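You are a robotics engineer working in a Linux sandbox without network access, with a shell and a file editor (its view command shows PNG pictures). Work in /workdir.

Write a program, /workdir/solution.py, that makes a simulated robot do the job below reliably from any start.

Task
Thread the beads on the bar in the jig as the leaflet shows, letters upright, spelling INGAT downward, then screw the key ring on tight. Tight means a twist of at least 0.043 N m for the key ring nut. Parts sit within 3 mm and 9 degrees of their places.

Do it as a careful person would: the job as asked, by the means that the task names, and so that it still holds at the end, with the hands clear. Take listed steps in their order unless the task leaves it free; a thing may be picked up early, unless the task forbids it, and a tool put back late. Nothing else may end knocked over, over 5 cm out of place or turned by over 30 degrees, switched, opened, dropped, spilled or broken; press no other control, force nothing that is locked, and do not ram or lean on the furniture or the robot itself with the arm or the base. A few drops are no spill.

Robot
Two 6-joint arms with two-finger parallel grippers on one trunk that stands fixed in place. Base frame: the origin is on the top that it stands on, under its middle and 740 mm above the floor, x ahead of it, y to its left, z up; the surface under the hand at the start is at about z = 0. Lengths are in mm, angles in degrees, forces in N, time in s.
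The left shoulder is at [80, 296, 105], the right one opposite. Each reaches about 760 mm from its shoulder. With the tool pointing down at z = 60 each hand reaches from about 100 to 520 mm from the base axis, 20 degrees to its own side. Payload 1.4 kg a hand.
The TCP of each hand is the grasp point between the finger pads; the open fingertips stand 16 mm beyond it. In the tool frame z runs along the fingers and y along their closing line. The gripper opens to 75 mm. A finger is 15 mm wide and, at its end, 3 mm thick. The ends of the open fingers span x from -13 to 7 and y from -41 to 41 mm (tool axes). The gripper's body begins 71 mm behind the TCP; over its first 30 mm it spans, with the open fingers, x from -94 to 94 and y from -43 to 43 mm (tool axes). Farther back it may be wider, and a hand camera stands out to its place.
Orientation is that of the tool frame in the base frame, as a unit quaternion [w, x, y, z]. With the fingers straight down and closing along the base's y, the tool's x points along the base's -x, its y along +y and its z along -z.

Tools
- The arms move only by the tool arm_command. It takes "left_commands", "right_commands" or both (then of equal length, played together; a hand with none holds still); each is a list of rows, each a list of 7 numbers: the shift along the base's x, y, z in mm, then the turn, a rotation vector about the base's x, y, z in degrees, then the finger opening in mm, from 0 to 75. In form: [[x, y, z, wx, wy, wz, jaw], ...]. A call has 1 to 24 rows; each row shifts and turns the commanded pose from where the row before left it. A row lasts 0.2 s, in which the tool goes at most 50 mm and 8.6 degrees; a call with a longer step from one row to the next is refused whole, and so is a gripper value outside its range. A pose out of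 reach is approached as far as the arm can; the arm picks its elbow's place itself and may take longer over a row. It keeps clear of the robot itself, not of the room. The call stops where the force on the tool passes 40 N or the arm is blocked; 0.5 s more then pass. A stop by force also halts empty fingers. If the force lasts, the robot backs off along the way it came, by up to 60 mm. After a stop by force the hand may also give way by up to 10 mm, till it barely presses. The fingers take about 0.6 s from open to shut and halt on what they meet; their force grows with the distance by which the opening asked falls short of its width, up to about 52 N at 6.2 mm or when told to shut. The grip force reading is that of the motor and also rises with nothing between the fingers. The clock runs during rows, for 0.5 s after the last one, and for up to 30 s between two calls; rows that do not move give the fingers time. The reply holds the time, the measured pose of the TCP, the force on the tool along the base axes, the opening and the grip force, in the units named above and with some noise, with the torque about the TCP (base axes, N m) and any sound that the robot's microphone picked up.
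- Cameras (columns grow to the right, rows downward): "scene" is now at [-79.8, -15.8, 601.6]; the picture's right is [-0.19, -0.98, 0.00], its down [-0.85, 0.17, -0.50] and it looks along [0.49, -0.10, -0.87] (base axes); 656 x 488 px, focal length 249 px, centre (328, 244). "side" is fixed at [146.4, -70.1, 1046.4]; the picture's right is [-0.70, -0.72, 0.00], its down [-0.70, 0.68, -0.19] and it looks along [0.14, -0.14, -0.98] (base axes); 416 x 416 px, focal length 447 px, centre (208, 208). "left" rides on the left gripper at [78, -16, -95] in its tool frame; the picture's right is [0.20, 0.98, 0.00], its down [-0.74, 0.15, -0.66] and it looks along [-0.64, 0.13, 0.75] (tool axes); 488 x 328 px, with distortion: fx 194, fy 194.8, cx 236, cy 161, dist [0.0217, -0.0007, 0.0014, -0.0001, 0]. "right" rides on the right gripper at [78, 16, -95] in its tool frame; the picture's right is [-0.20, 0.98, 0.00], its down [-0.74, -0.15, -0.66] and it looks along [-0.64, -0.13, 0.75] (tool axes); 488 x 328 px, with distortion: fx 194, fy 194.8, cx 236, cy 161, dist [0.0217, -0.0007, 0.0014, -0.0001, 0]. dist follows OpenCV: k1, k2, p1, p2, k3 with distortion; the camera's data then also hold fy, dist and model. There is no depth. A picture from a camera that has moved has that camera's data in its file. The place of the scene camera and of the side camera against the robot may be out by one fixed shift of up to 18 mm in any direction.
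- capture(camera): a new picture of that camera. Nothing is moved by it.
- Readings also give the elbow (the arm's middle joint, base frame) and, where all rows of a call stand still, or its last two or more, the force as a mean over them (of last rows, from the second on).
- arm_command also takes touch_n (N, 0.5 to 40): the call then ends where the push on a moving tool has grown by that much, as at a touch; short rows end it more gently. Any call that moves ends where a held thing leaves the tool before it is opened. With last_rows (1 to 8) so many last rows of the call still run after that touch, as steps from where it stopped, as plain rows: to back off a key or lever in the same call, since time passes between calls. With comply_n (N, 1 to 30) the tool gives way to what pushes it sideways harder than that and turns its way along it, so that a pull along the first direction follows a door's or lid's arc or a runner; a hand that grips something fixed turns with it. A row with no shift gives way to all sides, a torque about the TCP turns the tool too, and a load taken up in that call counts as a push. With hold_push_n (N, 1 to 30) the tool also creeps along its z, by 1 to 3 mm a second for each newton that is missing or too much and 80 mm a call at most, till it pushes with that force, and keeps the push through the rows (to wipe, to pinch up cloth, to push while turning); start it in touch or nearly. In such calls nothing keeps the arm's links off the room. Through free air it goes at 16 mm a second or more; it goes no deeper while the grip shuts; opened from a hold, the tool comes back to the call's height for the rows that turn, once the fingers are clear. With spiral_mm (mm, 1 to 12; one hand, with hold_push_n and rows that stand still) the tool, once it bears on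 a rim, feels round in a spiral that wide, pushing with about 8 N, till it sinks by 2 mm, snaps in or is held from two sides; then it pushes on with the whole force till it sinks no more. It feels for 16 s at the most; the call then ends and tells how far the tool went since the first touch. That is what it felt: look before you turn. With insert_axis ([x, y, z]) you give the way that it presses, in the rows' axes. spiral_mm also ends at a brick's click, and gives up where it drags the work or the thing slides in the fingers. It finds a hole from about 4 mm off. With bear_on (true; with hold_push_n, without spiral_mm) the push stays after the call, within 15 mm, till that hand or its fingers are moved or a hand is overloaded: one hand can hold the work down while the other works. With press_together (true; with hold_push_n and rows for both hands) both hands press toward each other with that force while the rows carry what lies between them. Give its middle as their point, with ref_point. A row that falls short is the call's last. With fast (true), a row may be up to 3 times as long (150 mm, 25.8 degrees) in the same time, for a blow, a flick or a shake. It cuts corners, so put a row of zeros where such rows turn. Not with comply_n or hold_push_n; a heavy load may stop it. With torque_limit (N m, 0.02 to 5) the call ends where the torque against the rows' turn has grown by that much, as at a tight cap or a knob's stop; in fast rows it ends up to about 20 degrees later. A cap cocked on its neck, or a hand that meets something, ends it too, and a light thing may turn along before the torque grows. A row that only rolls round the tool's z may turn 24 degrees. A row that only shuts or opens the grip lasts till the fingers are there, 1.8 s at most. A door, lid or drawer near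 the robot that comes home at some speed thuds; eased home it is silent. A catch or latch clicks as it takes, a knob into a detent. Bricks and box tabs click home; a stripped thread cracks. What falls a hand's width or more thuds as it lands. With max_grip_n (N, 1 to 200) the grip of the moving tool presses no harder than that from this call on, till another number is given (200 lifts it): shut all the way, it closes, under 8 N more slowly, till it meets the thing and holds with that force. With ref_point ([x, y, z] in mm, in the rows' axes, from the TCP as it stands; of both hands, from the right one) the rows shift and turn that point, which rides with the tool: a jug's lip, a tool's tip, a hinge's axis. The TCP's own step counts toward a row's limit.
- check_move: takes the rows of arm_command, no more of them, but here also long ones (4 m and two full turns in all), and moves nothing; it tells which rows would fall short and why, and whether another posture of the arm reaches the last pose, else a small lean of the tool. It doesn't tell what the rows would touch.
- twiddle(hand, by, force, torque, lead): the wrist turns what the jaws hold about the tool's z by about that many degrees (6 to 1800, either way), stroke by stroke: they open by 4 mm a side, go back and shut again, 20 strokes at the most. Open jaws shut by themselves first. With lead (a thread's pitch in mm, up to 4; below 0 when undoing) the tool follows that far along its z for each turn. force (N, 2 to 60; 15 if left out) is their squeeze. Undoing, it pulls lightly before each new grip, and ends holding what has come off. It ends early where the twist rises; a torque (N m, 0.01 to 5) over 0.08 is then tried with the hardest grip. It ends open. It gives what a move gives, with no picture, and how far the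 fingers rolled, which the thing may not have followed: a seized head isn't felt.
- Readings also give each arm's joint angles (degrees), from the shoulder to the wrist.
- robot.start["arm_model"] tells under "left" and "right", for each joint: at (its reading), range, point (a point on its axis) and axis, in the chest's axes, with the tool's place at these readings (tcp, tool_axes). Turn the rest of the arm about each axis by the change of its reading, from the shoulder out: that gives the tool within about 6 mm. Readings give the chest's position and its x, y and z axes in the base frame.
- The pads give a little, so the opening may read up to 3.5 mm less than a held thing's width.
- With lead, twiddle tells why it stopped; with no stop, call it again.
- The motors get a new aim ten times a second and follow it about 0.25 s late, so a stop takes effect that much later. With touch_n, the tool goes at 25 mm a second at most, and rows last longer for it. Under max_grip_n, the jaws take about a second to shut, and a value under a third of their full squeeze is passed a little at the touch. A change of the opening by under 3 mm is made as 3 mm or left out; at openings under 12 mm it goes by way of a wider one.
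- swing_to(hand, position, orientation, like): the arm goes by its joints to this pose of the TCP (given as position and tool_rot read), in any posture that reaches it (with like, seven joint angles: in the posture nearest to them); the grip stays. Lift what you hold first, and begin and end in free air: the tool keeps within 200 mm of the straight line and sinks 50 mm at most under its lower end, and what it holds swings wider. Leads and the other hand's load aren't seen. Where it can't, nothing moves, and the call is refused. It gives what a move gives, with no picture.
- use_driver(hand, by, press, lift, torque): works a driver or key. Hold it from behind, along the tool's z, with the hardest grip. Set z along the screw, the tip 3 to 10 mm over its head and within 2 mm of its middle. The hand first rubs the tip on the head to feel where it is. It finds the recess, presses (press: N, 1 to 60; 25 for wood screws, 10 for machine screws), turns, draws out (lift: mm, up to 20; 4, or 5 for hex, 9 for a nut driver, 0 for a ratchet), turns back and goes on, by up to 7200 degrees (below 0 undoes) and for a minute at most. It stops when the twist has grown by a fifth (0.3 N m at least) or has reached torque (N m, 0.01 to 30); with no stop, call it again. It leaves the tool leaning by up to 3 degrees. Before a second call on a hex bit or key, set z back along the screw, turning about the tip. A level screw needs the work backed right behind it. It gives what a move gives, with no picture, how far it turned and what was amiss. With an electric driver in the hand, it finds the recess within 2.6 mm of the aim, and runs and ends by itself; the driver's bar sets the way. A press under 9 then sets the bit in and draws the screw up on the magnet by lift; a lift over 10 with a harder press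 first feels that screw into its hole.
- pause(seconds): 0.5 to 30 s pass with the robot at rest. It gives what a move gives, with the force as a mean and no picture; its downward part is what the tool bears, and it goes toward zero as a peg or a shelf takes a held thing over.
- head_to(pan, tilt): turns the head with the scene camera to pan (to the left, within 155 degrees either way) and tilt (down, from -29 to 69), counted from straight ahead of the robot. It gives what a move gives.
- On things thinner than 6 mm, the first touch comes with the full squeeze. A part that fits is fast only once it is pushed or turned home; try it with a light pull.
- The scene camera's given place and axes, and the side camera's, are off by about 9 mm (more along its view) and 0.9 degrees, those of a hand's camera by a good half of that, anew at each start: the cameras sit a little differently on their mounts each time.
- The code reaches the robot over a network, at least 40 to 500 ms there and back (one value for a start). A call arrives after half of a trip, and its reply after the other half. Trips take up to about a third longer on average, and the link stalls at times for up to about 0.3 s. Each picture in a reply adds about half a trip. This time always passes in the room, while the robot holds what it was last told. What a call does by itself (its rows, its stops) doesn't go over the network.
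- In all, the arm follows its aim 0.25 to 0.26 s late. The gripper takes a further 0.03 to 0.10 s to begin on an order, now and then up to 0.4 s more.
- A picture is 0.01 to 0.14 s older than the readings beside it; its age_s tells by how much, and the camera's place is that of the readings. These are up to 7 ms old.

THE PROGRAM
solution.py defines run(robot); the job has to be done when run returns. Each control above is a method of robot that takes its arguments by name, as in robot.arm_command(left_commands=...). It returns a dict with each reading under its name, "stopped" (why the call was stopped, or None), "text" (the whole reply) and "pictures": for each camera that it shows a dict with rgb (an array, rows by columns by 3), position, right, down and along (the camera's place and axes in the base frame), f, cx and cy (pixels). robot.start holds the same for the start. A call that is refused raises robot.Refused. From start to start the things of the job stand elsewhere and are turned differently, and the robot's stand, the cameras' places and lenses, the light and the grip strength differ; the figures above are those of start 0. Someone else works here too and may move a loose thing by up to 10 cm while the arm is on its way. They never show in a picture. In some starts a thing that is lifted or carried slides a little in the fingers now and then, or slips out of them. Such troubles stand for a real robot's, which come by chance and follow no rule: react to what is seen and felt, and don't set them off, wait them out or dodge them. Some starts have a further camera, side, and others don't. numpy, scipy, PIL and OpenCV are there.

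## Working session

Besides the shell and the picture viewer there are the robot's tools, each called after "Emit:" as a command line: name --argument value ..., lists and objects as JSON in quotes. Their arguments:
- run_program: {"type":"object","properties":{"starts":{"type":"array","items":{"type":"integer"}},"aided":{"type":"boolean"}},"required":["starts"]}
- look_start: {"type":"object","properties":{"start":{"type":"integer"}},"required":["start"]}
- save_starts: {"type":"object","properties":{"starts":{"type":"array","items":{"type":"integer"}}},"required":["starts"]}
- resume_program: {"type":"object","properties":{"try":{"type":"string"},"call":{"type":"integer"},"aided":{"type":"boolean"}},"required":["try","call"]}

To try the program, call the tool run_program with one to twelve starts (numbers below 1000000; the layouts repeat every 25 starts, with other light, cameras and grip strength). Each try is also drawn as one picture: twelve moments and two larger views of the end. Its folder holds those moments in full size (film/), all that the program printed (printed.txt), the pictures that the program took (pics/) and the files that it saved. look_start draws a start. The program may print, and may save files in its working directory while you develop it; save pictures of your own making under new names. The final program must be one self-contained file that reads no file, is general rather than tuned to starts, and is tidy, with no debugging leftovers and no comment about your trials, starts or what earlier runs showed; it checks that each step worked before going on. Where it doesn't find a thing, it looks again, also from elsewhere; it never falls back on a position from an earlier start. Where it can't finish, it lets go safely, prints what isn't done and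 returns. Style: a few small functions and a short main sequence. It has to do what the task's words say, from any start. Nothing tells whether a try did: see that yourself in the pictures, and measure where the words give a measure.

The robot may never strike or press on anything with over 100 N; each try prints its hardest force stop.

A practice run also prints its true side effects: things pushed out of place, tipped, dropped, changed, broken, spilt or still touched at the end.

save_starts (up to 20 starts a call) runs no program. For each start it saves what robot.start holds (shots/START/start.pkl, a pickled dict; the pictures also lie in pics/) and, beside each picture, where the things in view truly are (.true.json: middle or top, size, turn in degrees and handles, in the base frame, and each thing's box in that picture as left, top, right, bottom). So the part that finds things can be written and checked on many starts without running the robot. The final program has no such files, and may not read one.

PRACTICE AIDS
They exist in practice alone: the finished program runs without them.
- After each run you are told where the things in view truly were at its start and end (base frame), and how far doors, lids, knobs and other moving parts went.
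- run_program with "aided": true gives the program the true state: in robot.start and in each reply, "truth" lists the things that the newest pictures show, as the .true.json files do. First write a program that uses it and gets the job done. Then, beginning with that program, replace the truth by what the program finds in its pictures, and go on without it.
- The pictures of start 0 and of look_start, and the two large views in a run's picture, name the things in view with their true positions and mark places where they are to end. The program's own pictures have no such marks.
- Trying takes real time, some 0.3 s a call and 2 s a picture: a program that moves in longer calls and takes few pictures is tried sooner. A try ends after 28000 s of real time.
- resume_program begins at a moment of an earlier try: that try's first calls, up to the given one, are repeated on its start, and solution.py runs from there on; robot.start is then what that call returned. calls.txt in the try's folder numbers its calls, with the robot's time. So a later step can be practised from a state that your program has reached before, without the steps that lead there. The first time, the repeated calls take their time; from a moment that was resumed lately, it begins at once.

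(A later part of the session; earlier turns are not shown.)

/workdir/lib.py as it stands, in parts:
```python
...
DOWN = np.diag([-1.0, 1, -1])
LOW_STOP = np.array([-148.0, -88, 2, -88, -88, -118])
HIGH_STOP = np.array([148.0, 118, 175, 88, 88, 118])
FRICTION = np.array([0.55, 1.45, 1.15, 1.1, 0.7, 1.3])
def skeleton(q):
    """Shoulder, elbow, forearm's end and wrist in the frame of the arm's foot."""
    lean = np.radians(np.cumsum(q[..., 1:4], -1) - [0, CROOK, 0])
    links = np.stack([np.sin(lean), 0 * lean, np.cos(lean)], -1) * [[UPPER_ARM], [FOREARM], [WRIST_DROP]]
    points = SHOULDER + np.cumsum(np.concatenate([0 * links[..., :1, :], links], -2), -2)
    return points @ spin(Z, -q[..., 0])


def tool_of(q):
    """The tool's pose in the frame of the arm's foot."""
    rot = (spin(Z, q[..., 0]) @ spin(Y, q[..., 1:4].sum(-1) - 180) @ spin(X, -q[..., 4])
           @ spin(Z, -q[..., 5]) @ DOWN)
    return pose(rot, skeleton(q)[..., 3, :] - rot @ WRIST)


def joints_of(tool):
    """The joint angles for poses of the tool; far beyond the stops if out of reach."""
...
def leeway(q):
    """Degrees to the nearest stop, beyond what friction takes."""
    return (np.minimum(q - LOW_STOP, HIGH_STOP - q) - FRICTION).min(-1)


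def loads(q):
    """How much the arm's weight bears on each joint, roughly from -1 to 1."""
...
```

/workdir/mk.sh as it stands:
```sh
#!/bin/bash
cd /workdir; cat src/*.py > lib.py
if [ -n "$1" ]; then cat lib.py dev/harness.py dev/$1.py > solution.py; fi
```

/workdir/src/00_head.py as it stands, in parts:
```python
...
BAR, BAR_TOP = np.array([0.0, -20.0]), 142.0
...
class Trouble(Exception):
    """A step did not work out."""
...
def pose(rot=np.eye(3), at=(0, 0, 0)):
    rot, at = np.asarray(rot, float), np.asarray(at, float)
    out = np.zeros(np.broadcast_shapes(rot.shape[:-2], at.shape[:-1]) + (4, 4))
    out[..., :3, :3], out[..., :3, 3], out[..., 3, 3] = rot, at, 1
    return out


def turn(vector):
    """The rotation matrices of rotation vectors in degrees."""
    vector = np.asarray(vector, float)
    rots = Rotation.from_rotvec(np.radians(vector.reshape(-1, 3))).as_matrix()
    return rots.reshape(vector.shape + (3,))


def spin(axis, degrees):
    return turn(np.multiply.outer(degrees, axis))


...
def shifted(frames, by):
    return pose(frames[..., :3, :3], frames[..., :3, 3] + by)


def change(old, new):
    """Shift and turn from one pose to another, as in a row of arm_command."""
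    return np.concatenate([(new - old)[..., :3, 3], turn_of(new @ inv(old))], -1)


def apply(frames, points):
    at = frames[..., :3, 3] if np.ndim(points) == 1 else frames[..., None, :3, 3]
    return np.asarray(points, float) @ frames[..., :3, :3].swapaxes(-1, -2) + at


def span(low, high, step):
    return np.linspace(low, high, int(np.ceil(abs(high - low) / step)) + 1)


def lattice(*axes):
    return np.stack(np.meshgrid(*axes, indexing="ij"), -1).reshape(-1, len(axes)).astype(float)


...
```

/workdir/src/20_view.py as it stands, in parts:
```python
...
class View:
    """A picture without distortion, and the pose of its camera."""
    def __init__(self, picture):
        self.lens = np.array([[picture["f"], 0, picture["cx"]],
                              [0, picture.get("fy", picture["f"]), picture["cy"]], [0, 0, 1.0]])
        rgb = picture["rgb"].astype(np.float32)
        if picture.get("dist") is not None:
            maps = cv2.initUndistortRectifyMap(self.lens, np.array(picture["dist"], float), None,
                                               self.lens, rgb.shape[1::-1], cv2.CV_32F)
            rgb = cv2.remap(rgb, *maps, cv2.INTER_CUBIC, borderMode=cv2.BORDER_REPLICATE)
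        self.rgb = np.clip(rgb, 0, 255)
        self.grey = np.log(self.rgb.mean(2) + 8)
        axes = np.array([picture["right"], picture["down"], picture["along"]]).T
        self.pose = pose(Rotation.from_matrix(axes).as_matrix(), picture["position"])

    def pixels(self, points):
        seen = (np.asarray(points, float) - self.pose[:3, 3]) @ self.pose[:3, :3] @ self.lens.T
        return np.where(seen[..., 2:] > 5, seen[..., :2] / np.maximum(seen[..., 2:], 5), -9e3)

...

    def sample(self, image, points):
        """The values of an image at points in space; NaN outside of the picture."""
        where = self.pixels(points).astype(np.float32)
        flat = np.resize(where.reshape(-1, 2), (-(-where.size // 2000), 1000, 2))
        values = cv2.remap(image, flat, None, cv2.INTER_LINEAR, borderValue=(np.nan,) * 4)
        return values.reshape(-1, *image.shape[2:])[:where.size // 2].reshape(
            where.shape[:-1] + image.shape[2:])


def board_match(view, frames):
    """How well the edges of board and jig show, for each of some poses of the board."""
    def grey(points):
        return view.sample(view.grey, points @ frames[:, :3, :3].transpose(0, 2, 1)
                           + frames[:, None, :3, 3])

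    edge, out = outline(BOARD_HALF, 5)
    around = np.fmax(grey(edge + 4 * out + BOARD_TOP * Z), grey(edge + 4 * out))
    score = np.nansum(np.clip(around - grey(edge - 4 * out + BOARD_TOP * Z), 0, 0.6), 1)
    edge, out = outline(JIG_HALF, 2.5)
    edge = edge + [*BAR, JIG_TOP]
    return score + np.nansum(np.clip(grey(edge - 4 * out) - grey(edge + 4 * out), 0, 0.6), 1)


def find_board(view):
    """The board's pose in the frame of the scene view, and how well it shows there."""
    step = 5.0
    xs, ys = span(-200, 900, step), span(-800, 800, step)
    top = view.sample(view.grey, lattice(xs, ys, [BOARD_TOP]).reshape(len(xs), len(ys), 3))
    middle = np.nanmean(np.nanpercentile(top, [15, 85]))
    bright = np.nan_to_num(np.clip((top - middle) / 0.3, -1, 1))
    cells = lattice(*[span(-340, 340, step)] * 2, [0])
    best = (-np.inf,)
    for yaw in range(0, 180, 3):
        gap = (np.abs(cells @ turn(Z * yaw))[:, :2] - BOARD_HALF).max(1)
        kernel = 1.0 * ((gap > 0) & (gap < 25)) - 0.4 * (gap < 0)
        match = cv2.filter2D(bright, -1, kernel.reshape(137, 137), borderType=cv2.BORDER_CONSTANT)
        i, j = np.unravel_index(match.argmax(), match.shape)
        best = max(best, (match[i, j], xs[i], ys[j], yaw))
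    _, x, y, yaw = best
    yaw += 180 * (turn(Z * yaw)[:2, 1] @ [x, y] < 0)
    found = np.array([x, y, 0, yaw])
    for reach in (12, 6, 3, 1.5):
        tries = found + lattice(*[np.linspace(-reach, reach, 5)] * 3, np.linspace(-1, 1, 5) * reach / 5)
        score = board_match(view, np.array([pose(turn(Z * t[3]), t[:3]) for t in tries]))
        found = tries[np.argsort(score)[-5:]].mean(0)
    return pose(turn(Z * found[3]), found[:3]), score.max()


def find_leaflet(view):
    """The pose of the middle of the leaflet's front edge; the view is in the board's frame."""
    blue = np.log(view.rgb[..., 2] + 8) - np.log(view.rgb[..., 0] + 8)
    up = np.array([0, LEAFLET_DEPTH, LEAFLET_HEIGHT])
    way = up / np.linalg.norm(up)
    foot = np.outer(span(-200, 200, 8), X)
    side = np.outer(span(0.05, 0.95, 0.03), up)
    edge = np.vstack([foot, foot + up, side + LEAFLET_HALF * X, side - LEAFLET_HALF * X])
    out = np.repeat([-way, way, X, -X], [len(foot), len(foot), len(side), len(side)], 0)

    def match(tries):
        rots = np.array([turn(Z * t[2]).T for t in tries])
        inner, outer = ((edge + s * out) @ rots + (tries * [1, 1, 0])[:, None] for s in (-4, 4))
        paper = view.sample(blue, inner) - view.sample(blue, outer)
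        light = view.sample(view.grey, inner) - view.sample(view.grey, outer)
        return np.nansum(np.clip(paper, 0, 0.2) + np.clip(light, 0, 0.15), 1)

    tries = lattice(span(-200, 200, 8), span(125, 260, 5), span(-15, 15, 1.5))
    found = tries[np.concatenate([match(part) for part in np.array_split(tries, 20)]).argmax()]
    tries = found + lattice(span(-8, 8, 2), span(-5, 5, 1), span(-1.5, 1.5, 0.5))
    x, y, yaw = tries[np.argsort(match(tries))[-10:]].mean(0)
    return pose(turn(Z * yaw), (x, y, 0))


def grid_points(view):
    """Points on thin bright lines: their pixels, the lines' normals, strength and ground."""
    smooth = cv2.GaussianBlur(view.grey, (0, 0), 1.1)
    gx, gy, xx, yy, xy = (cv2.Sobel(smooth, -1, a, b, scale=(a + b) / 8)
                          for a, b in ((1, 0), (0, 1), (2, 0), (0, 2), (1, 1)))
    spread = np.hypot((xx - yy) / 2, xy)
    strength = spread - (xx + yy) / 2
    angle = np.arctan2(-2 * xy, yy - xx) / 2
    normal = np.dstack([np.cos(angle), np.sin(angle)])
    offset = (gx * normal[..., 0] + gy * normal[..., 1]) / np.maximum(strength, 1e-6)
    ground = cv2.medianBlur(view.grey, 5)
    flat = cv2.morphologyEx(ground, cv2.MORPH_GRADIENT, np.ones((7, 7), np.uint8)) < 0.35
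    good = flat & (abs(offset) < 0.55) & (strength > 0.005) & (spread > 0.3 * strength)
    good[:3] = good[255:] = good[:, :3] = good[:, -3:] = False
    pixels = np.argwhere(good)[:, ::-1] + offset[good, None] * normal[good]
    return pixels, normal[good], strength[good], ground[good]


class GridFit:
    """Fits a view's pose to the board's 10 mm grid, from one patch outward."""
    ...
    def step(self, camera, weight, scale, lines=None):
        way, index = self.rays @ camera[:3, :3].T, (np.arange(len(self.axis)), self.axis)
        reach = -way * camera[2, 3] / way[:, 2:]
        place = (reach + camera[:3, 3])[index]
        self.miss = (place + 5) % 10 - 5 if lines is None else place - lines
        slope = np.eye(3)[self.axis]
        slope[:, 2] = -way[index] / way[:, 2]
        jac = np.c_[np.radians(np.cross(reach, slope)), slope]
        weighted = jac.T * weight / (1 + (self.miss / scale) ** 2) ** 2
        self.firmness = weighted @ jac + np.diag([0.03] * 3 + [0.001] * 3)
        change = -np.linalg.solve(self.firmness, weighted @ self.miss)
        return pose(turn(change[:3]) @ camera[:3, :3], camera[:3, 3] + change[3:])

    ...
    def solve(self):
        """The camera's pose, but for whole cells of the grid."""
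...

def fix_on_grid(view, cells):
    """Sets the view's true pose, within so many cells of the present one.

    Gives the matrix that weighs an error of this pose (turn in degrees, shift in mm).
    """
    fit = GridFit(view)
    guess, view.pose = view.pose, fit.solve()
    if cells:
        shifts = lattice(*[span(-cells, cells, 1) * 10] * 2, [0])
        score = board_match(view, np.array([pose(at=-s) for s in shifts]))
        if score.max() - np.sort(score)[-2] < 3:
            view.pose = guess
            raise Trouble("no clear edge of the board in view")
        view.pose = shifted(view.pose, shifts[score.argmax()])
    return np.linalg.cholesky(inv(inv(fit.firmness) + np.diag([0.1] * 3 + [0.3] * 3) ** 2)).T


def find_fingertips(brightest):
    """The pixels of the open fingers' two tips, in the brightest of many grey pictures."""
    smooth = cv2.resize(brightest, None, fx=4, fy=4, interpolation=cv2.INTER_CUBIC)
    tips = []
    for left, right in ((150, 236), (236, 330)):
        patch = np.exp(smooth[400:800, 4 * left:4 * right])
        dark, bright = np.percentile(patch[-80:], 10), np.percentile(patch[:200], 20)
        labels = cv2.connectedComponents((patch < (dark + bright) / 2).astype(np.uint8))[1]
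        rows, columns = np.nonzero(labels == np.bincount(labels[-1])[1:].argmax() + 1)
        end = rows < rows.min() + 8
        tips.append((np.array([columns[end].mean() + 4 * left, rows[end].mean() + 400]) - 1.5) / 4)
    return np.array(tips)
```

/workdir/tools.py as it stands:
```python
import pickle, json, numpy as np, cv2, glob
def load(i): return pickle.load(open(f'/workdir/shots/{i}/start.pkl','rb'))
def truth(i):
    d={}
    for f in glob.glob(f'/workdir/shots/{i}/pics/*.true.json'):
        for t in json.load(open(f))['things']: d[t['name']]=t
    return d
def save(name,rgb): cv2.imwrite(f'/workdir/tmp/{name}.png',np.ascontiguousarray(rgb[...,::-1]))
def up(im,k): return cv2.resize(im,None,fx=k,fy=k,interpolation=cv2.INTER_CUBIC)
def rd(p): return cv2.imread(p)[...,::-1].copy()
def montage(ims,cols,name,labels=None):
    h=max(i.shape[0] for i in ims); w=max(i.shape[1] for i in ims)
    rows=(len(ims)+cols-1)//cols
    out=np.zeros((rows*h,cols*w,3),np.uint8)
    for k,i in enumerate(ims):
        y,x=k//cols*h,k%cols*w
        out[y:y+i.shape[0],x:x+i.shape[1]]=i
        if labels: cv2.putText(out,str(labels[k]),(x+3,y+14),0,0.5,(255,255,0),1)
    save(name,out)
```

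View /workdir/tmp/a.png

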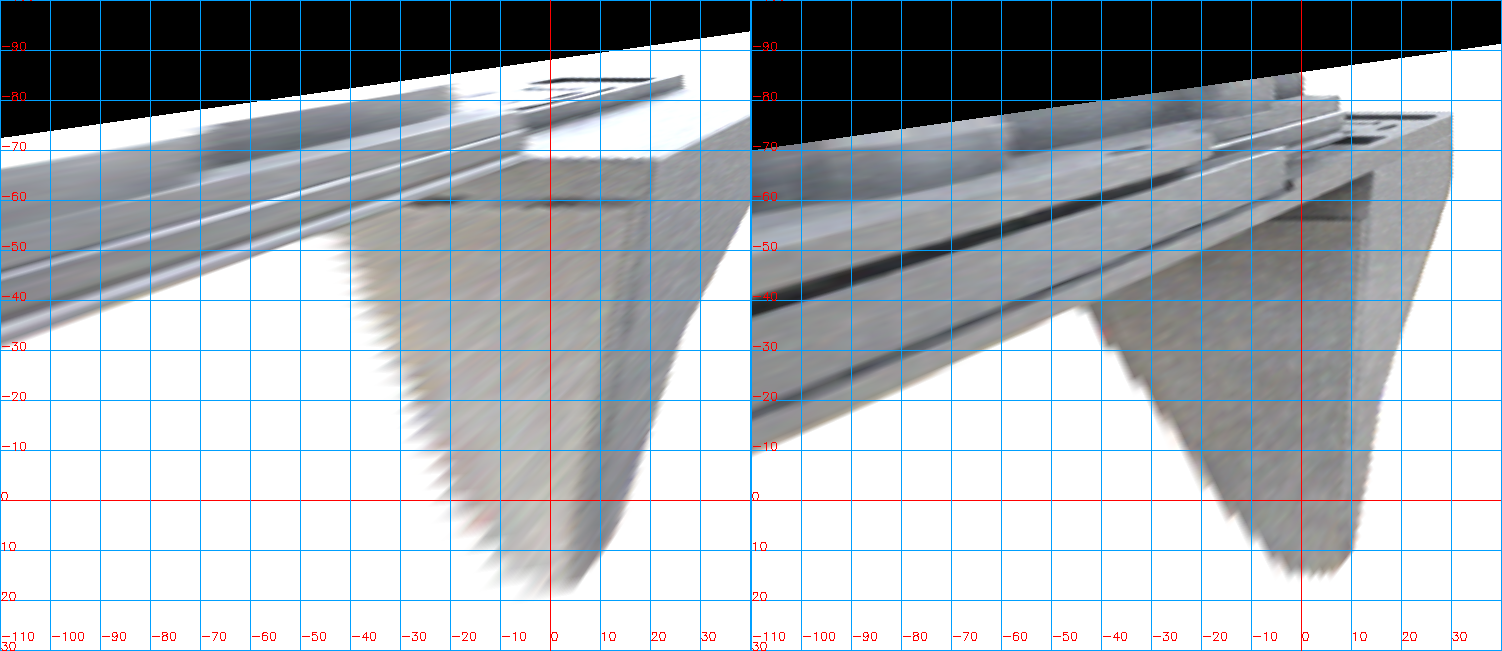

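```bash
cd /workdir && python3 - <<'E'
s=open('src/20_view.py').read()
old=s[s.index('def fix_on_grid('):s.index('def find_fingertips(')]
new='''def fix_on_grid(view, doubt):
    """Sets the view's true pose, which lies about doubt mm from the present one.

    Gives the matrix that weighs an error of this pose, as a shift and a turn.
    """
    fit = GridFit(view)
    guess, view.pose = view.pose, fit.solve()
    shifts = 10 * lattice(*[span(-1, 1, 1 / (1 + doubt // 4))] * 2, [0]) * (1 + doubt // 4)
    score = board_match(view, pose(at=-shifts))
    score -= (norm(shifts + (view.pose - guess)[:3, 3] * [1, 1, 0], axis=1) / doubt) ** 2 / 2
    view.pose = shifted(view.pose, shifts[score.argmax()])
    miss = change(guess, view.pose)
    if score.max() - np.sort(score)[-2] < 3 or max(abs(miss[2]), 2 * norm(miss[3:])) > 4 * doubt:
        view.pose = guess
        raise Trouble("the grid leaves the camera's place in doubt")
    return np.linalg.cholesky(inv(inv(fit.firmness) + np.diag([0.4] * 3 + [0.13] * 3) ** 2)).T


'''
s=s.replace(old,new)
s=s.replace("jac = np.c_[np.radians(np.cross(reach, slope)), slope]","jac = np.c_[slope, np.radians(np.cross(reach, slope))]")
s=s.replace("np.diag([0.03] * 3 + [0.001] * 3)","np.diag([0.001] * 3 + [0.03] * 3)")
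s=s.replace("""        change = -np.linalg.solve(self.firmness, weighted @ self.miss)
        return pose(turn(change[:3]) @ camera[:3, :3], camera[:3, 3] + change[3:])""","""        return moved(camera, -np.linalg.solve(self.firmness, weighted @ self.miss))""")
s=s.replace("np.linalg.norm","norm")
s=s.replace("np.array([pose(turn(Z * t[3]), t[:3]) for t in tries])","pose(spin(Z, tries[:, 3]), tries[:, :3])")
s=s.replace("rots = np.array([turn(Z * t[2]).T for t in tries])","rots = spin(Z, -tries[:, 2])")
s=s.replace("""        return view.sample(view.grey, points @ frames[:, :3, :3].transpose(0, 2, 1)
                           + frames[:, None, :3, 3])""","""        return view.sample(image, apply(frames, points))""")
s=s.replace('''for each of some poses of the board."""
''','''for each of some poses of the board."""
    image = np.where(view.hidden, np.nan, view.grey)

''')
s=s.replace("""        axes = np.array([picture["right"]""","""        self.hidden = np.zeros(self.grey.shape, bool)
        axes = np.array([picture["right"]""")
s=s.replace("    good[:3] = good[255:] = good[:, :3] = good[:, -3:] = False","    good[:3] = good[view.hidden] = good[:, :3] = good[:, -3:] = False")
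s=s.replace('''    def sample(self, image, points):''','''    def hide(self, corners):
        """Marks the pixels that a convex body covers."""
        mask = self.hidden.astype(np.uint8)
        cv2.fillConvexPoly(mask, cv2.convexHull(np.round(self.pixels(corners)).astype(np.int32)), 1)
        self.hidden = mask > 0

    def sample(self, image, points):''')
open('src/20_view.py','w').write(s)
s=open('src/00_head.py').read()
s=s.replace('''def apply(frames''','''def moved(frames, by):
    """Poses after such a change."""
    return pose(turn(by[..., 3:]) @ frames[..., :3, :3], frames[..., :3, 3] + by[..., :3])


def apply(frames''')
open('src/00_head.py','w').write(s)
E
cat > src/30_arm.py <<'E'
# ---------------------------------------------------------------- arms

FINGERTIPS = np.array([[5.7, -39.05, 16], [5.7, 39.05, 16]])
FINGER = np.array([[-6, 0, 17], [7, 0, 17], [7, 4, 17], [-6, 4, 17],
                   [-60, 0, -62], [14, 0, -62], [14, 34, -62], [-60, 34, -62.0]])
RAIL = lattice([-60, 16], [-75, 75], [-60, -85])
USUAL_ERRORS = np.array([[0, 0, 0, 0, 0, 0], [0, 0, 0, 0, 0, 0], [0, 0.6, -0.6, 0.9, 0.6, 0], [0] * 6])
ERROR_SIZES = np.array([[20, 20, 10, 1, 1, 1], [0.5, 1, 1, 4, 1, 2], [0.5] * 6, [4, 4, 10, 0.5, 0.5, 0.5]])


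class Arm:
    """One arm: its calibration, its camera, and moves that make up for the joints' friction."""

    def __init__(self, robot, side, board):
        self.robot, self.side = robot, side
        self.foot = pose(at=(60, 300 if side == "left" else -300, 0))
        self.stand = inv(board) @ self.foot
        self.read(robot.start)
        self.aim, self.jaw = self.q, 75.0
        self.eye = View(robot.start["pictures"][side])
        self.mount = inv(self.foot @ tool_of(self.q)) @ self.eye.pose
        self.errors, self.rest, self.fixes = USUAL_ERRORS, np.zeros(6), []
        self.brightest, self.tips = self.eye.grey, None

    def read(self, reply):
        rot = Rotation.from_quat(np.roll(reply[self.side + "_tool_rot"], -1)).as_matrix()
        self.q = joints_of(inv(self.foot) @ pose(rot, reply[self.side + "_position"]))
        self.opening, self.reply = reply[self.side + "_opening"], reply

    def model(self, q, errors):
        """The true poses of the tool, and the camera's in the tool's frame."""
        stand, offset, sag, mount = errors
        return (moved(self.stand, stand) @ tool_of(q + offset + sag * loads(q)),
                self.mount @ moved(np.eye(4), mount))

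    def tool(self, q=None):
        return moved(self.model(self.q if q is None else q, self.errors)[0], self.rest)

    def camera(self, tools):
        return tools @ self.mount @ moved(np.eye(4), self.errors[3])

    def joints(self, tools):
        stand, offset, sag, _ = self.errors
        q = joints_of(inv(moved(self.stand, stand)) @ moved(tools, -self.rest))
        return q - offset - sag * loads(q - offset)

    def calibrate(self):
        """Fits the errors of stand, joints and camera mount to the fixed pictures."""
        q, cameras, weights = map(np.array, zip(*self.fixes[:15], *self.fixes[15:][-45:]))

        def misses(flat):
            tools, mount = self.model(q, flat.reshape(4, 6))
            tips = []
            if self.tips is not None:
                self.eye.pose = mount
                tips = (self.eye.pixels(FINGERTIPS) - self.tips).ravel()
            return np.r_[(weights @ change(tools @ mount, cameras)[..., None]).ravel(),
                         np.repeat(tips, 8), (flat - USUAL_ERRORS.ravel()) / ERROR_SIZES.ravel()]

        self.errors = least_squares(misses, self.errors.ravel(), loss="soft_l1", f_scale=2,
                                    x_scale=ERROR_SIZES.ravel(), ftol=1e-3).x.reshape(4, 6)

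    def look(self):
        """A picture by the hand's camera, in its true pose if the grid shows."""
        view = View(self.robot.capture(camera=self.side)["pictures"][self.side])
        view.pose = self.camera(np.eye(4))
        view.hide(RAIL)
        for sign in (1, -1):
            view.hide((FINGER + Y * self.opening / 2) * [1, sign, 1])
        if self.opening > 74:
            self.brightest = np.maximum(self.brightest, view.grey)
        view.pose = self.camera(self.tool())
        try:
            weight = fix_on_grid(view, max(2.0, 15 / (1 + len(self.fixes))))
        except Trouble:
            view.fixed = False
            return view
        if len(self.fixes) < 15 or abs(self.q - self.fixes[-1][0]).max() > 8:
            self.fixes.append((self.q, view.pose, weight))
            self.calibrate()
        tool, mount = self.model(self.q, self.errors)
        self.rest, view.fixed = change(tool, view.pose @ inv(mount)), True
        return view

    def send(self, path, step=30.0, **options):
        """Goes through joint angles, each joint's aim leading by what its friction takes."""
        aims, here, ways = [self.aim], self.q, np.zeros(6)
        for q in path:
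            way = np.sign(q - here) * (abs(q - here) > 0.02)
            lead = np.maximum(FRICTION, way * (aims[-1] - here))
            aim = np.clip(np.where(way, q + way * lead, aims[-1]), LOW_STOP + 0.5, HIGH_STOP - 0.5)
            rough = np.diff(tool_of(np.linspace(aims[-1], aim, 9))[:, :3, 3], axis=0)
            count = max(norm(rough, axis=1).max() * 8 / step, abs(aim - aims[-1]).sum() / 8.4)
            aims += list(np.linspace(aims[-1], aim, int(count) + 2)[1:])
            ways, here = np.where(way, q - here, ways), q
        frames = tool_of(np.array(aims))
        rows = np.c_[change(frames[:-1], frames[1:]), np.full(len(aims) - 1, self.jaw)]
        before = self.q
        for first in range(0, len(rows), 24):
            self.read(self.robot.arm_command(
                **{self.side + "_commands": rows[first:first + 24].tolist()}, **options))
            if self.reply["stopped"]:
                break
        self.aim = np.clip(aims[-1], self.q - FRICTION - 0.6, self.q + FRICTION + 0.6)
        ran = (abs(self.q - before) > 0.15) & (abs(ways) > 0.15)
        self.aim = np.where(ran, self.q + np.sign(ways) * FRICTION, self.aim)
        return not self.reply["stopped"]


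E
cat > dev/harness.py <<'E'
import pickle, time, traceback
np.set_printoptions(precision=2,suppress=True,linewidth=170)
class Log:
    def __init__(s,robot): s.r=robot; s.start=robot.start; s.Refused=robot.Refused; s.log=[('start',{},robot.start)]; s.notes=[]; s.truth={}; s.see(robot.start)
    def see(s,r):
        for t in r.get('truth') or []: s.truth[t['name']]=t
    def __getattr__(s,n):
        def f(**k):
            r=getattr(s.r,n)(**k); s.log.append((n,k,r)); s.see(r); return r
        return f
    def note(s,*a): s.notes.append((len(s.log)-1,)+a)
    def save(s):
        for i,(n,k,r) in enumerate(s.log):
            if i and r.get('pictures'):
                r['pictures']={c:{a:b for a,b in p.items() if a!='rgb'} for c,p in r['pictures'].items()}
        pickle.dump((s.log,s.notes),open('log.pkl','wb'))
def run(robot):
    r=Log(robot)
    try: main(r)
    except Exception: traceback.print_exc()
    finally: r.save()
def facing(heading,tilt,at,side=0): return pose(spin(Z,heading)@spin(Y,-tilt)@spin(X,side)@DOWN,at)
E
cat > dev/e3.py <<'E'
def main(robot):
    B,_=find_board(View(robot.start['pictures']['scene']))
    arms=[Arm(robot,s,B) for s in ('left','right')]
    a=min(arms,key=lambda a:norm(a.stand[:2,3]-BAR))
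    out=np.r_[BAR-a.stand[:2,3],0];h=np.degrees(np.arctan2(out[1],out[0]));out/=norm(out);sd=np.cross(Z,out)
    bar=np.r_[BAR,0]
    def go(T):
        q=a.joints(T)
        if leeway(q)<0: print('unreachable',q); return
        a.send([q])
    q=a.q.copy()
    a.send([a.joints(shifted(facing(h,25,a.tool()[:3,3]),Z*70))])
    for dh,tilt,side,o,s,z in [(0,28,0,-10,0,190),(30,28,0,-10,0,185),(-30,28,0,-10,30,185),(0,20,15,-50,-40,170),(0,20,-15,-60,40,170),(0,35,0,-70,0,200),(0,25,0,-30,-100,180),(0,25,0,-30,100,180)]:
        go(facing(h+dh,tilt,bar+o*out+s*sd+z*Z,side));v=a.look();print(v.fixed,a.rest)
    a.tips=find_fingertips(a.brightest);a.calibrate();print(a.tips.ravel(),a.errors)
    rng=np.random.default_rng(0)
    for k in range(16):
        T=facing(h+rng.uniform(-5,5),25,bar+Z*180+rng.uniform(-1,1,3)*(8 if k%2 else 2))
        qt=a.joints(T)
        for it in range(6):
            q0=a.q;tgt=np.where(abs(qt-a.q)>0.08,qt,a.q);a.send([tgt])
            robot.note('settle',k,it,q0,qt,a.q,a.aim,change(a.tool(),T))
            if it in (0,5): a.look();robot.note('look',a.rest,change(a.tool(),T));qt=a.joints(T)
    # geometry pictures
    Bi=inv(B)
    s=1 if a.side=='left' else -1
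    for T in [facing(-s*60,75,[120,s*60,380]),facing(-s*60,75,[120,s*60,380])@pose(spin(Z,90)),facing(-s*60,75,[120,s*60,380])@pose(spin(Z,-90))]:
        go(Bi@T);robot.capture(camera='scene');robot.note('geo',B@a.tool(),a.q)
E
./mk.sh e3; python3 -c "import solution"
```

```text
(no output)
```

Emit:
run_program --starts '[2,1]' --aided true

```text
start 2: the program ran to its end; ended at 149 s after 152 calls; force stops 0; side effects: none; picture: runs/006_start2/film.png
truly, at the start (base frame, mm): red flower bead middle [518.0, -192.0, 15.0], turned 28.0 degrees; purple letter bead middle [147.0, 10.0, 7.0], turned 127.0 degrees; blue letter bead middle [507.0, -466.0, 7.0], turned -138.0 degrees; green letter bead middle [420.0, -161.0, 15.0], turned 30.0 degrees; yellow letter bead middle [182.0, -49.0, 15.0], turned -58.0 degrees; pink letter bead middle [256.0, -181.0, 15.0], turned 137.0 degrees; white round bead middle [427.0, -385.0, 15.0], turned 114.0 degrees; key ring nut middle [392.0, -292.0, 15.0], turned 166.0 degrees; charm bar middle [354.0, -205.0, 76.0], turned -45.0 degrees; teal letter bead middle [513.0, -272.0, 15.0], turned -55.0 degrees; bead board middle [368.0, -191.0, 15.0], turned -45.0 degrees; orange letter bead middle [336.0, -88.0, 15.0], turned -48.0 degrees; bead charm leaflet middle [565.0, -32.0, 133.0], turned -45.0 degrees
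truly, at the end (base frame, mm): purple letter bead middle [147.0, 10.0, 7.0], turned 127.0 degrees; blue letter bead middle [507.0, -466.0, 7.0], turned -138.0 degrees; green letter bead middle [420.0, -161.0, 15.0], turned 30.0 degrees; yellow letter bead middle [182.0, -49.0, 15.0], turned -58.0 degrees; pink letter bead middle [256.0, -181.0, 15.0], turned 137.0 degrees; bead charm leaflet middle [565.0, -32.0, 133.0], turned -45.0 degrees; orange letter bead middle [336.0, -88.0, 15.0], turned -48.0 degrees; bead board middle [368.0, -191.0, 15.0], turned -45.0 degrees; charm bar middle [354.0, -205.0, 76.0], turned -45.0 degrees
True [ 0.01 -0.01  0.    0.   -0.01 -0.01]
True [-0.31 -0.04  0.09  0.04 -0.02  0.16]
True [ 0.05 -0.2  -0.05 -0.06 -0.04 -0.31]
True [-0.33  0.28  0.3  -0.    0.02  0.22]
True [ 0.02 -0.16  0.   -0.08  0.01 -0.06]
True [0.48 0.44 0.11 0.   0.02 0.1 ]
True [-0.25  0.3  -0.3   0.01  0.02  0.08]
True [ 0.13 -0.03 -0.12 -0.06 -0.1  -0.12]
[170.69 150.93 292.15 130.46] [[-2.95 -8.09  3.66  0.77 -0.55 -0.34]
 [-0.08  0.24  0.17 -3.95  0.02  1.12]
 [ 0.    0.53 -0.49  0.73 -0.39  0.  ]
 [ 5.13 -3.9   8.68  0.32 -0.32 -0.43]]

start 1: the program ran to its end; ended at 185 s after 152 calls; force stops 0; side effects: none; picture: runs/006_start1/film.png
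truly, at the start (base frame, mm): red flower bead middle [195.0, 40.0, 15.0], turned 168.0 degrees; purple letter bead middle [359.0, 19.0, 15.0], turned 51.0 degrees; blue letter bead middle [108.0, -47.0, 15.0], turned 106.0 degrees; green letter bead middle [336.0, 88.0, 15.0], turned 99.0 degrees; yellow letter bead middle [367.0, 152.0, 15.0], turned -144.0 degrees; pink letter bead middle [547.0, 149.0, 15.0], turned -63.0 degrees; white round bead middle [227.0, 163.0, 8.0], turned 75.0 degrees; key ring nut middle [306.0, 200.0, 15.0], turned -169.0 degrees; orange letter bead middle [407.0, 88.0, 15.0], turned -138.0 degrees; teal letter bead middle [223.0, -88.0, 15.0], turned -145.0 degrees; charm bar middle [290.0, 71.0, 76.0], turned -135.0 degrees; bead board middle [304.0, 57.0, 15.0], turned -135.0 degrees; bead charm leaflet middle [552.0, -88.0, 133.0], turned -131.0 degrees
truly, at the end (base frame, mm): red flower bead middle [195.0, 40.0, 15.0], turned 168.0 degrees; purple letter bead middle [359.0, 19.0, 15.0], turned 51.0 degrees; blue letter bead middle [108.0, -47.0, 15.0], turned 106.0 degrees; green letter bead middle [336.0, 88.0, 15.0], turned 99.0 degrees; yellow letter bead middle [367.0, 152.0, 15.0], turned -144.0 degrees; pink letter bead middle [547.0, 149.0, 15.0], turned -63.0 degrees; white round bead middle [227.0, 163.0, 8.0], turned 75.0 degrees; key ring nut middle [306.0, 200.0, 15.0], turned -169.0 degrees; teal letter bead middle [223.0, -88.0, 15.0], turned -145.0 degrees; bead charm leaflet middle [552.0, -88.0, 133.0], turned -131.0 degrees; bead board middle [304.0, 57.0, 15.0], turned -135.0 degrees; charm bar middle [290.0, 71.0, 76.0], turned -135.0 degrees; orange letter bead middle [407.0, 88.0, 15.0], turned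 -138.0 degrees
True [-0.01 -0.    0.    0.    0.    0.01]
True [-0.23 -0.09  0.12 -0.01  0.08  0.14]
True [ 1.62 -0.63  0.17 -0.03 -0.04 -0.97]
True [-0.01 -0.12 -0.    0.04  0.02  0.08]
True [ 0.62  0.33  0.69 -0.07 -0.06 -0.29]
True [-0.8   0.39  0.15  0.01 -0.    0.09]
True [-0.4  -0.25 -0.23 -0.11  0.07 -0.01]
True [ 1.13 -0.2  -0.34  0.03 -0.04 -0.53]
[182.61 123.69 293.33 142.67] [[ 5.42 -5.42 -0.86  0.72  0.67 -0.73]
 [-0.17  0.04  0.42 -0.11 -0.33 -2.83]
 [ 0.    0.56 -0.4   0.56 -0.59  0.  ]
 [-1.87  1.35 -2.26 -0.07  0.01  0.21]]
```

```bash
cd /workdir && cat > a1.py <<'E'
from tools import *
from lib import *
import sys
np.set_printoptions(precision=2,suppress=True,linewidth=190,sign=' ')
L,N=pickle.load(open(f'runs/{sys.argv[1]}/log.pkl','rb'))
for n in N[:int(sys.argv[2])]:
    if n[1]=='settle':
        _,_,k,it,q0,qt,q,aim,e=n
        print(k,it,'want',qt-q0,'got',q-q0,'err',e[:3])
    if n[1]=='look': print('      look rest',n[2][:3],'err',n[3][:3])
E
python3 a1.py 006_start2 64; ls runs/006_start2/pics | tail -4
```

```text
0 0 want [-21.43   1.93   0.78  -3.55  -9.15 -21.  ] got [-21.29   2.71   1.46  -4.09  -8.13 -21.2 ] err [-2.46  0.35  7.27]
      look rest [-0.4   0.07  0.19] err [-1.85  0.25  6.92]
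0 1 want [-0.19 -0.65 -0.76  0.59 -0.83  0.46] got [-0.34 -1.77 -1.06  0.28 -1.36  0.79] err [ 0.46 -1.07 -7.9 ]
0 2 want [ 0.16  1.11  0.3   0.32  0.53 -0.32] got [ 0.27  2.59  0.49  0.63  0.34 -1.01] err [ 0.64 -0.13  9.15]
0 3 want [-0.11 -1.48 -0.19 -0.32  0.19  0.69] got [-0.36 -2.66 -0.97 -0.34  0.34  1.39] err [ -1.6   -0.26 -10.57]
0 4 want [ 0.25  1.18  0.78  0.02 -0.16 -0.69] got [ 0.45  2.78  1.32 -0.1  -0.05 -1.09] err [ 0.22 -0.71 11.26]
0 5 want [-0.21 -1.6  -0.54  0.12 -0.11  0.4 ] got [-0.45 -2.68 -1.64  0.07 -0.08  0.87] err [ -2.    -1.5  -11.84]
      look rest [-0.18 -0.6   0.43] err [ -2.2   -0.77 -12.15]
1 0 want [-0.79  3.01 -2.06  1.48 -1.22 -3.13] got [-0.72  4.08 -1.33  1.27 -0.88 -3.54] err [-0.74  0.62  9.54]
      look rest [-0.44 -0.07  0.05] err [-0.41  0.12  9.9 ]
1 1 want [-0.22 -1.26 -0.6   0.11 -0.48  0.33] got [-0.21 -2.71 -0.62  0.1  -0.53  0.77] err [ 1.46  1.46 -7.99]
1 2 want [-0.01  1.45  0.03  0.02  0.05 -0.45] got [ 0.07  3.23 -0.54  0.38  0.03 -0.96] err [-1.19 -2.47  7.04]
1 3 want [-0.09 -1.78  0.57 -0.36  0.02  0.51] got [-0.1  -2.94  0.37 -0.3  -0.22  1.32] err [ 1.73  0.59 -7.24]
1 4 want [ 0.02  1.15  0.2  -0.06  0.24 -0.82] got [-0.    2.3   0.29  0.07  0.43 -1.46] err [-1.35 -0.03  6.89]
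1 5 want [ 0.02 -1.15 -0.1  -0.13 -0.19  0.65] got [-0.06 -2.35 -0.66 -0.22 -0.28  1.37] err [ 0.2  -0.48 -9.7 ]
      look rest [-0.22 -0.26  0.49] err [ -0.    -0.25 -10.2 ]
2 0 want [ 1.22  0.55  2.59 -1.14  1.76  2.7 ] got [ 1.43  1.78  2.67 -1.01  1.5   2.51] err [ 1.26 -1.42  7.12]
      look rest [ 0.76 -0.58 -0.03] err [ 0.2  -1.02  7.64]
2 1 want [ 0.06 -1.39  0.01 -0.22  0.39  0.17] got [ 0.03 -2.47  0.42 -0.58  0.59  0.56] err [ 0.23  1.37 -3.97]
2 2 want [ 0.03  1.09 -0.41  0.37 -0.19 -0.4 ] got [ 0.22  2.45 -0.93  0.63 -0.07 -1.58] err [-1.26 -1.97  4.8 ]
2 3 want [-0.19 -1.36  0.52 -0.27 -0.13  1.19] got [-0.3  -2.93  0.76 -0.26 -0.2   1.9 ] err [ 1.51  2.54 -7.05]
2 4 want [ 0.11  1.57 -0.25 -0.01  0.07 -0.72] got [ 0.29  2.88 -0.25 -0.38 -0.12 -1.15] err [-0.34 -3.32  6.65]
2 5 want [-0.18 -1.31  0.    0.37  0.19  0.44] got [-0.26 -2.38 -0.45  0.28  0.35  0.91] err [-0.66 -0.05 -8.34]
      look rest [-0.68  0.23  0.11] err [ 0.85 -0.88 -8.5 ]
3 0 want [ 1.3   0.49  1.8  -0.68 -0.77 -1.97] got [ 1.56  1.76  1.75 -0.52 -0.65 -2.87] err [-0.1  -1.05  6.66]
      look rest [ 1.3  -0.54 -0.06] err [-2.18 -0.27  6.84]
3 1 want [-0.04 -1.32  0.06 -0.13 -0.5   0.73] got [-0.09 -2.31  0.3  -0.35 -0.6   1.5 ] err [ 1.07  0.82 -4.2 ]
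3 2 want [ 0.06  0.99 -0.24  0.22  0.11 -0.77] got [ 0.17  1.98 -0.51  0.26  0.23 -1.49] err [-1.12 -1.63  3.86]
3 3 want [-0.11 -0.99  0.27 -0.04 -0.13  0.72] got [-0.32 -1.8   0.1   0.12 -0.14  1.58] err [ 0.12  1.18 -5.06]
3 4 want [ 0.2   0.81  0.17 -0.15  0.02 -0.86] got [ 0.34  1.73  0.45 -0.16  0.04 -1.18] err [ 0.34 -0.34  6.4 ]
3 5 want [-0.14 -0.92 -0.27  0.   -0.03  0.32] got [-0.4  -1.92 -1.05 -0.35 -0.17  0.87] err [ -1.71  -2.13 -10.04]
      look rest [-0.25 -0.48  0.3 ] err [ -0.16  -2.2  -10.4 ]
4 0 want [-1.71  1.36 -0.66  1.63 -0.51 -1.87] got [-1.97  2.49 -0.52  1.34 -0.11 -2.23] err [-3.62 -0.49  6.45]
      look rest [-0.42 -0.17 -0.3 ] err [-3.45 -0.79  7.05]
4 1 want [ 0.2  -1.37  0.03  0.12 -0.44  0.27] got [ 0.54 -2.68 -0.01  0.49 -0.4   0.56] err [ 3.3   1.86 -6.71]
4 2 want [-0.34  1.3   0.04 -0.37 -0.04 -0.29] got [-0.6   3.08 -0.51  0.06 -0.06 -0.89] err [-2.84 -1.18  6.97]
4 3 want [ 0.27 -1.78  0.56 -0.43  0.02  0.6 ] got [ 0.5  -3.24  0.51 -0.76 -0.16  1.18] err [ 2.34 -0.59 -8.36]
4 4 want [-0.24  1.46  0.04  0.34  0.19 -0.57] got [-0.63  2.91  0.26  0.57  0.3  -1.45] err [-2.96  1.43  9.15]
4 5 want [ 0.4  -1.46 -0.22 -0.24 -0.12  0.88] got [ 0.69 -2.77 -0.46 -0.4  -0.38  1.66] err [ 2.91 -1.03 -8.53]
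      look rest [ 0.91 -0.29  0.32] err [ 1.58 -0.91 -9.16]
5 0 want [ 2.14  1.65 -0.64  1.05  4.58  8.59] got [ 2.46  2.78 -0.49  0.81  4.37  8.46] err [ 1.25 -2.8   6.57]
      look rest [ 0.87 -0.47 -0.25] err [ 1.23 -2.57  7.16]
5 1 want [-0.17 -1.25 -0.11  0.13  0.5   0.22] got [-0.57 -2.12 -0.16  0.34  0.46  0.78] err [-0.68  2.44 -4.68]
5 2 want [ 0.4   0.87  0.05 -0.21  0.04 -0.57] got [ 0.64  2.21 -0.6   0.14  0.35 -1.21] err [-1.07 -2.19  4.01]
5 3 want [-0.25 -1.35  0.66 -0.35 -0.31  0.64] got [-0.27 -2.75  0.45 -0.61 -0.13  1.26] err [-0.01  0.34 -8.89]
5 4 want [ 0.02  1.4   0.21  0.25 -0.18 -0.61] got [-0.28  2.67  0.66  0.35 -0.15 -1.38] err [-2.04  1.39  9.23]
5 5 want [ 0.31 -1.27 -0.45 -0.09 -0.03  0.77] got [ 0.38 -2.7  -0.92 -0.4  -0.23  1.42] err [  1.1   -1.27 -10.49]
      look rest [ 1.03 -0.3   0.97] err [  0.94  -1.43 -11.72]
6 0 want [-1.8   1.73  0.55 -0.12 -3.14 -7.37] got [-1.81  3.52  0.42 -0.03 -2.53 -7.31] err [-2.65 -1.2   9.01]
      look rest [-0.72 -0.3  -0.28] err [-0.9  -1.2  10.27]
6 1 want [-0.26 -1.67 -0.24  0.05 -0.5   0.31] got [-0.42 -2.91 -0.68 -0.39 -0.75  0.44] err [-0.69 -1.15 -9.54]
6 2 want [ 0.16  1.24  0.43  0.43  0.24 -0.13] got [ 0.29  2.54  1.3   0.2   0.17 -0.94] err [  0.42   0.15  11.39]
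6 3 want [-0.13 -1.3  -0.87  0.23  0.08  0.8 ] got [-0.28 -2.63 -1.39  0.03  0.3   0.96] err [ -1.48   0.19 -10.22]
6 4 want [ 0.16  1.33  0.52  0.2  -0.22 -0.16] got [ 0.32  2.87  0.95  0.41 -0.23 -1.05] err [  0.35   0.2   10.76]
6 5 want [-0.16 -1.55 -0.42 -0.21  0.    0.9 ] got [-0.28 -2.84 -1.1  -0.58  0.03  1.6 ] err [ -0.95  -1.42 -11.11]
      look rest [-0.38  0.01  0.22] err [ -1.29  -1.73 -11.61]
7 0 want [-0.27  1.81  1.07 -0.23 -0.52 -2.11] got [-0.28  3.53  1.55 -0.2  -0.19 -2.47] err [-1.25  0.38 11.94]
      look rest [-0.3  -0.29 -0.15] err [-1.33  0.68 12.31]
7 1 want [-0.02 -2.   -0.21 -0.4  -0.44  0.37] got [-0.04 -3.16 -1.53 -0.52 -0.1   1.14] err [ -1.87  -2.52 -13.75]
7 2 want [ 0.02  1.16  1.33  0.13 -0.34 -0.78] got [ 0.05  2.65  2.51  0.37 -0.36 -1.65] err [  1.14   3.12  14.52]
7 3 want [-0.03 -1.49 -1.18 -0.24  0.02  0.88] got [-0.08 -3.   -1.71 -0.55 -0.27  1.63] err [  0.65  -1.27 -11.47]
7 4 want [ 0.05  1.51  0.53  0.31  0.3  -0.76] got [ 0.05  3.03  1.2   0.34  0.39 -1.33] err [-0.39  0.93 11.81]
7 5 want [ 0.   -1.51 -0.67 -0.03 -0.1   0.58] got [-0.02 -2.69 -1.32  0.06 -0.33  1.39] err [ 1.04 -0.64 -9.8 ]
      look rest [-0.25 -0.48  0.8 ] err [  0.98  -0.46 -10.75]
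171_scene.json
171_scene.png
175_scene.json
175_scene.png
```

```bash
cd /workdir && cat > a2.py <<'E'
from tools import *
from lib import *
import sys
np.set_printoptions(precision=2,suppress=True,linewidth=190,sign=' ')
def rpose(r,s): return pose(Rotation.from_quat(r[s+'_tool_rot'],scalar_first=True).as_matrix(),np.array(r[s+'_position'])-[60,300 if s=='left' else -300,0])
def series(run):
    L=pickle.load(open(f'runs/{run}/log.pkl','rb'))
    if isinstance(L,tuple): L=L[0]
    side=[k for n,k,r in L if n=='arm_command'][0];side='left' if 'left_commands' in side else 'right'
    T=rpose(L[0][2],side);q=joints_of(T);out=[]
    for n,k,r in L:
        if n!='arm_command' or side+'_commands' not in k: continue
        if 'out of reach' in r['text'] or r['stopped']: break
        a0=joints_of(T)
        for row in k[side+'_commands']: Tp=T;T=moved(T,np.array(row[:6]))
        q1=joints_of(rpose(r,side));a=joints_of(T)
        out.append((q1,a-q1,q1-q,a-joints_of(Tp),a-a0));q=q1
    return np.array(out)
if __name__=='__main__':
  img=np.full((1000,1800,3),255,np.uint8)
  cols=[(255,0,0),(0,160,0),(0,0,255),(200,0,200),(0,170,170),(200,120,0),(0,0,0)]
  for run,col in zip(sys.argv[1:],cols):
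    S=series(run);Q=S[:,0];sk=skeleton(Q)
    reach=norm(tool_of(Q)[:,:2,3],axis=1);ld=loads(Q)
    xs=[reach/600,norm(sk[:,2,:2],axis=1)/600,ld[:,2]+0.7,ld[:,3]/2+.5,ld[:,4]/2+.5,Q[:,5]/240+.5]
    for j in range(6):
        ox,oy=600*(j%3),500*(j//3)
        for v in range(-2,3): cv2.line(img,(ox,oy+250-v*100),(ox+590,oy+250-v*100),(200,200,200),1)
        for i in range(len(S)):
            if abs(S[i,2,j])>0.15 and S[i,2,j]*S[i,3,j]>0:
                p=(int(ox+xs[j][i]*590),int(oy+250-100*S[i,1,j]))
                cv2.drawMarker(img,p,col,cv2.MARKER_TRIANGLE_UP if S[i,2,j]>0 else cv2.MARKER_CROSS,6 if abs(S[i,2,j])<3 else 12)
  save('a',img)
E
python3 a2.py 005_start2 005_start7 005_start9 006_start2 006_start1
```

```text
(no output)
```

View /workdir/tmp/a.png

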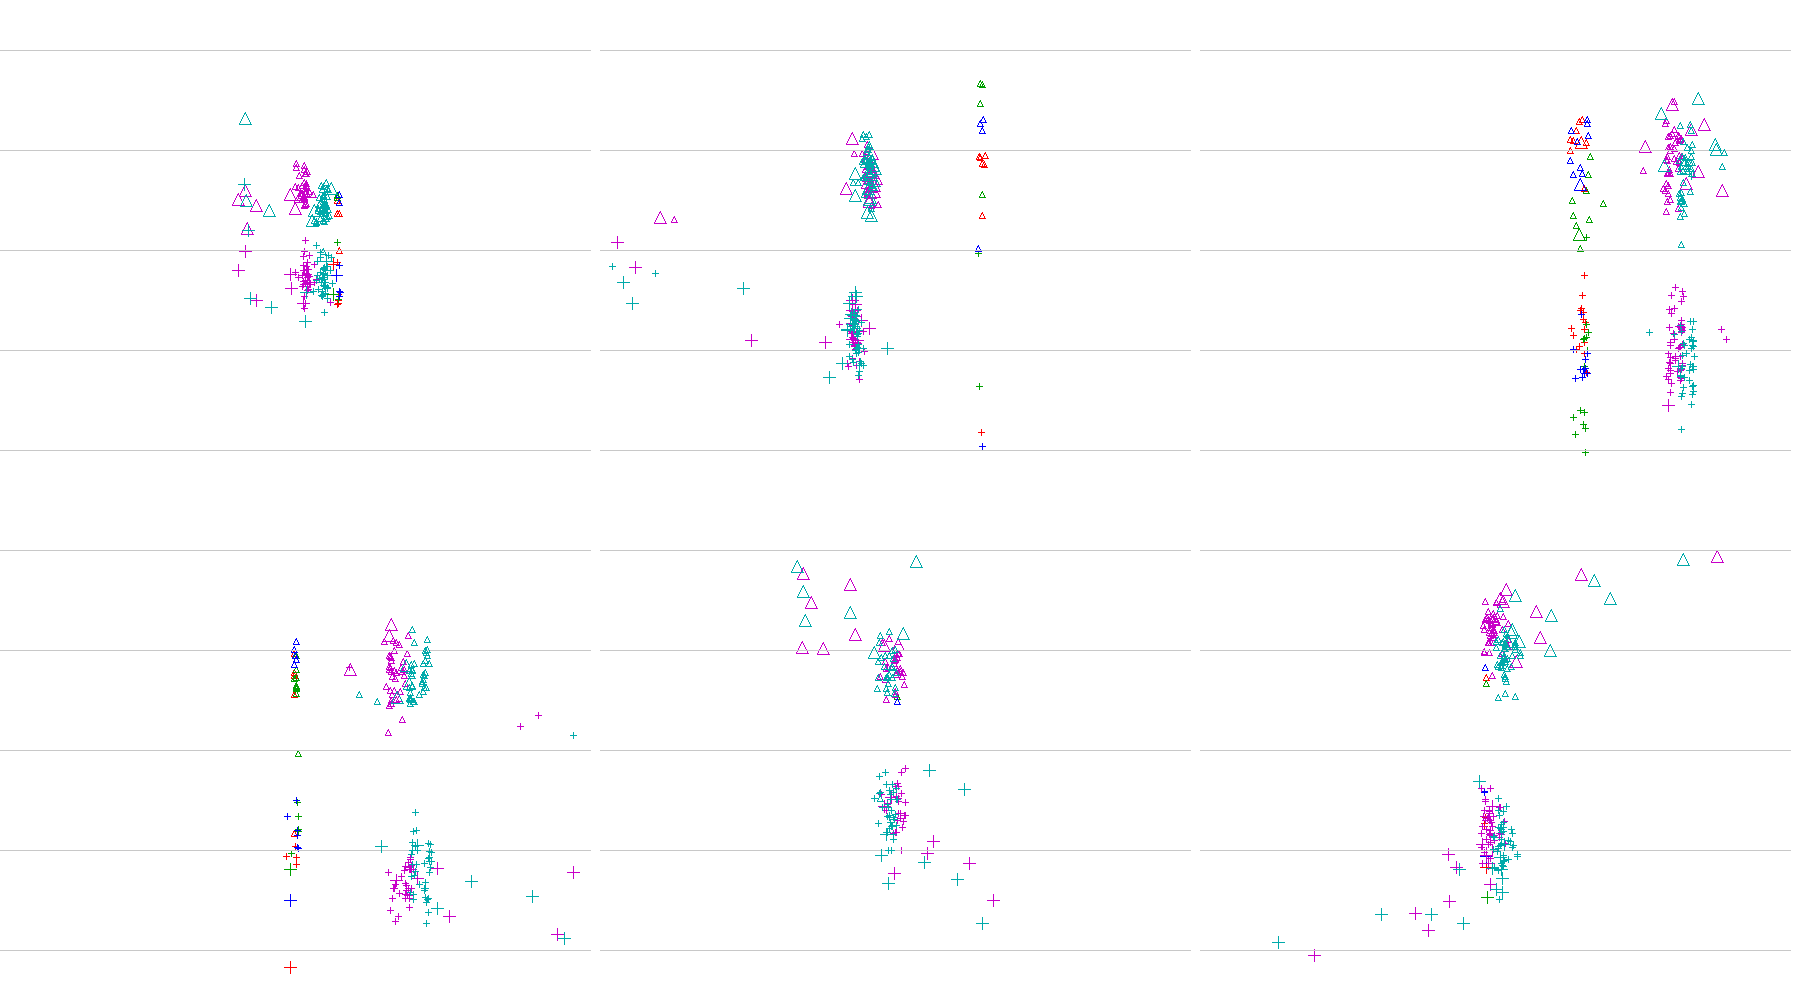

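```bash
cd /workdir && cat > dev/e4.py <<'E'
def main(robot):
    B,_=find_board(View(robot.start['pictures']['scene']))
    a=Arm(robot,'right',B)
    out=np.r_[BAR-a.stand[:2,3],0];h=np.degrees(np.arctan2(out[1],out[0]))
    a.send([a.joints(shifted(facing(h,25,a.tool()[:3,3]),Z*70))])
    a.send([a.joints(facing(h,25,np.r_[BAR,200]))])
    aim=a.aim.copy()
    def step(d,hold=0):
        nonlocal aim
        r=np.r_[change(tool_of(aim),tool_of(aim+d)),75];aim=aim+d
        a.read(robot.arm_command(right_commands=[r.tolist()]+[[0]*6+[75]]*hold))
    s=np.array([1,1,-1,1,1,1.])
    for sg,n,d in ((1,40,0.1),(-1,50,0.1),(1,20,0.3),(-1,20,0.3)):
        for i in range(n): step(sg*s*d)
    for i in range(4): step(0*s,3)
E
./mk.sh e4
```

```text
(no output)
```

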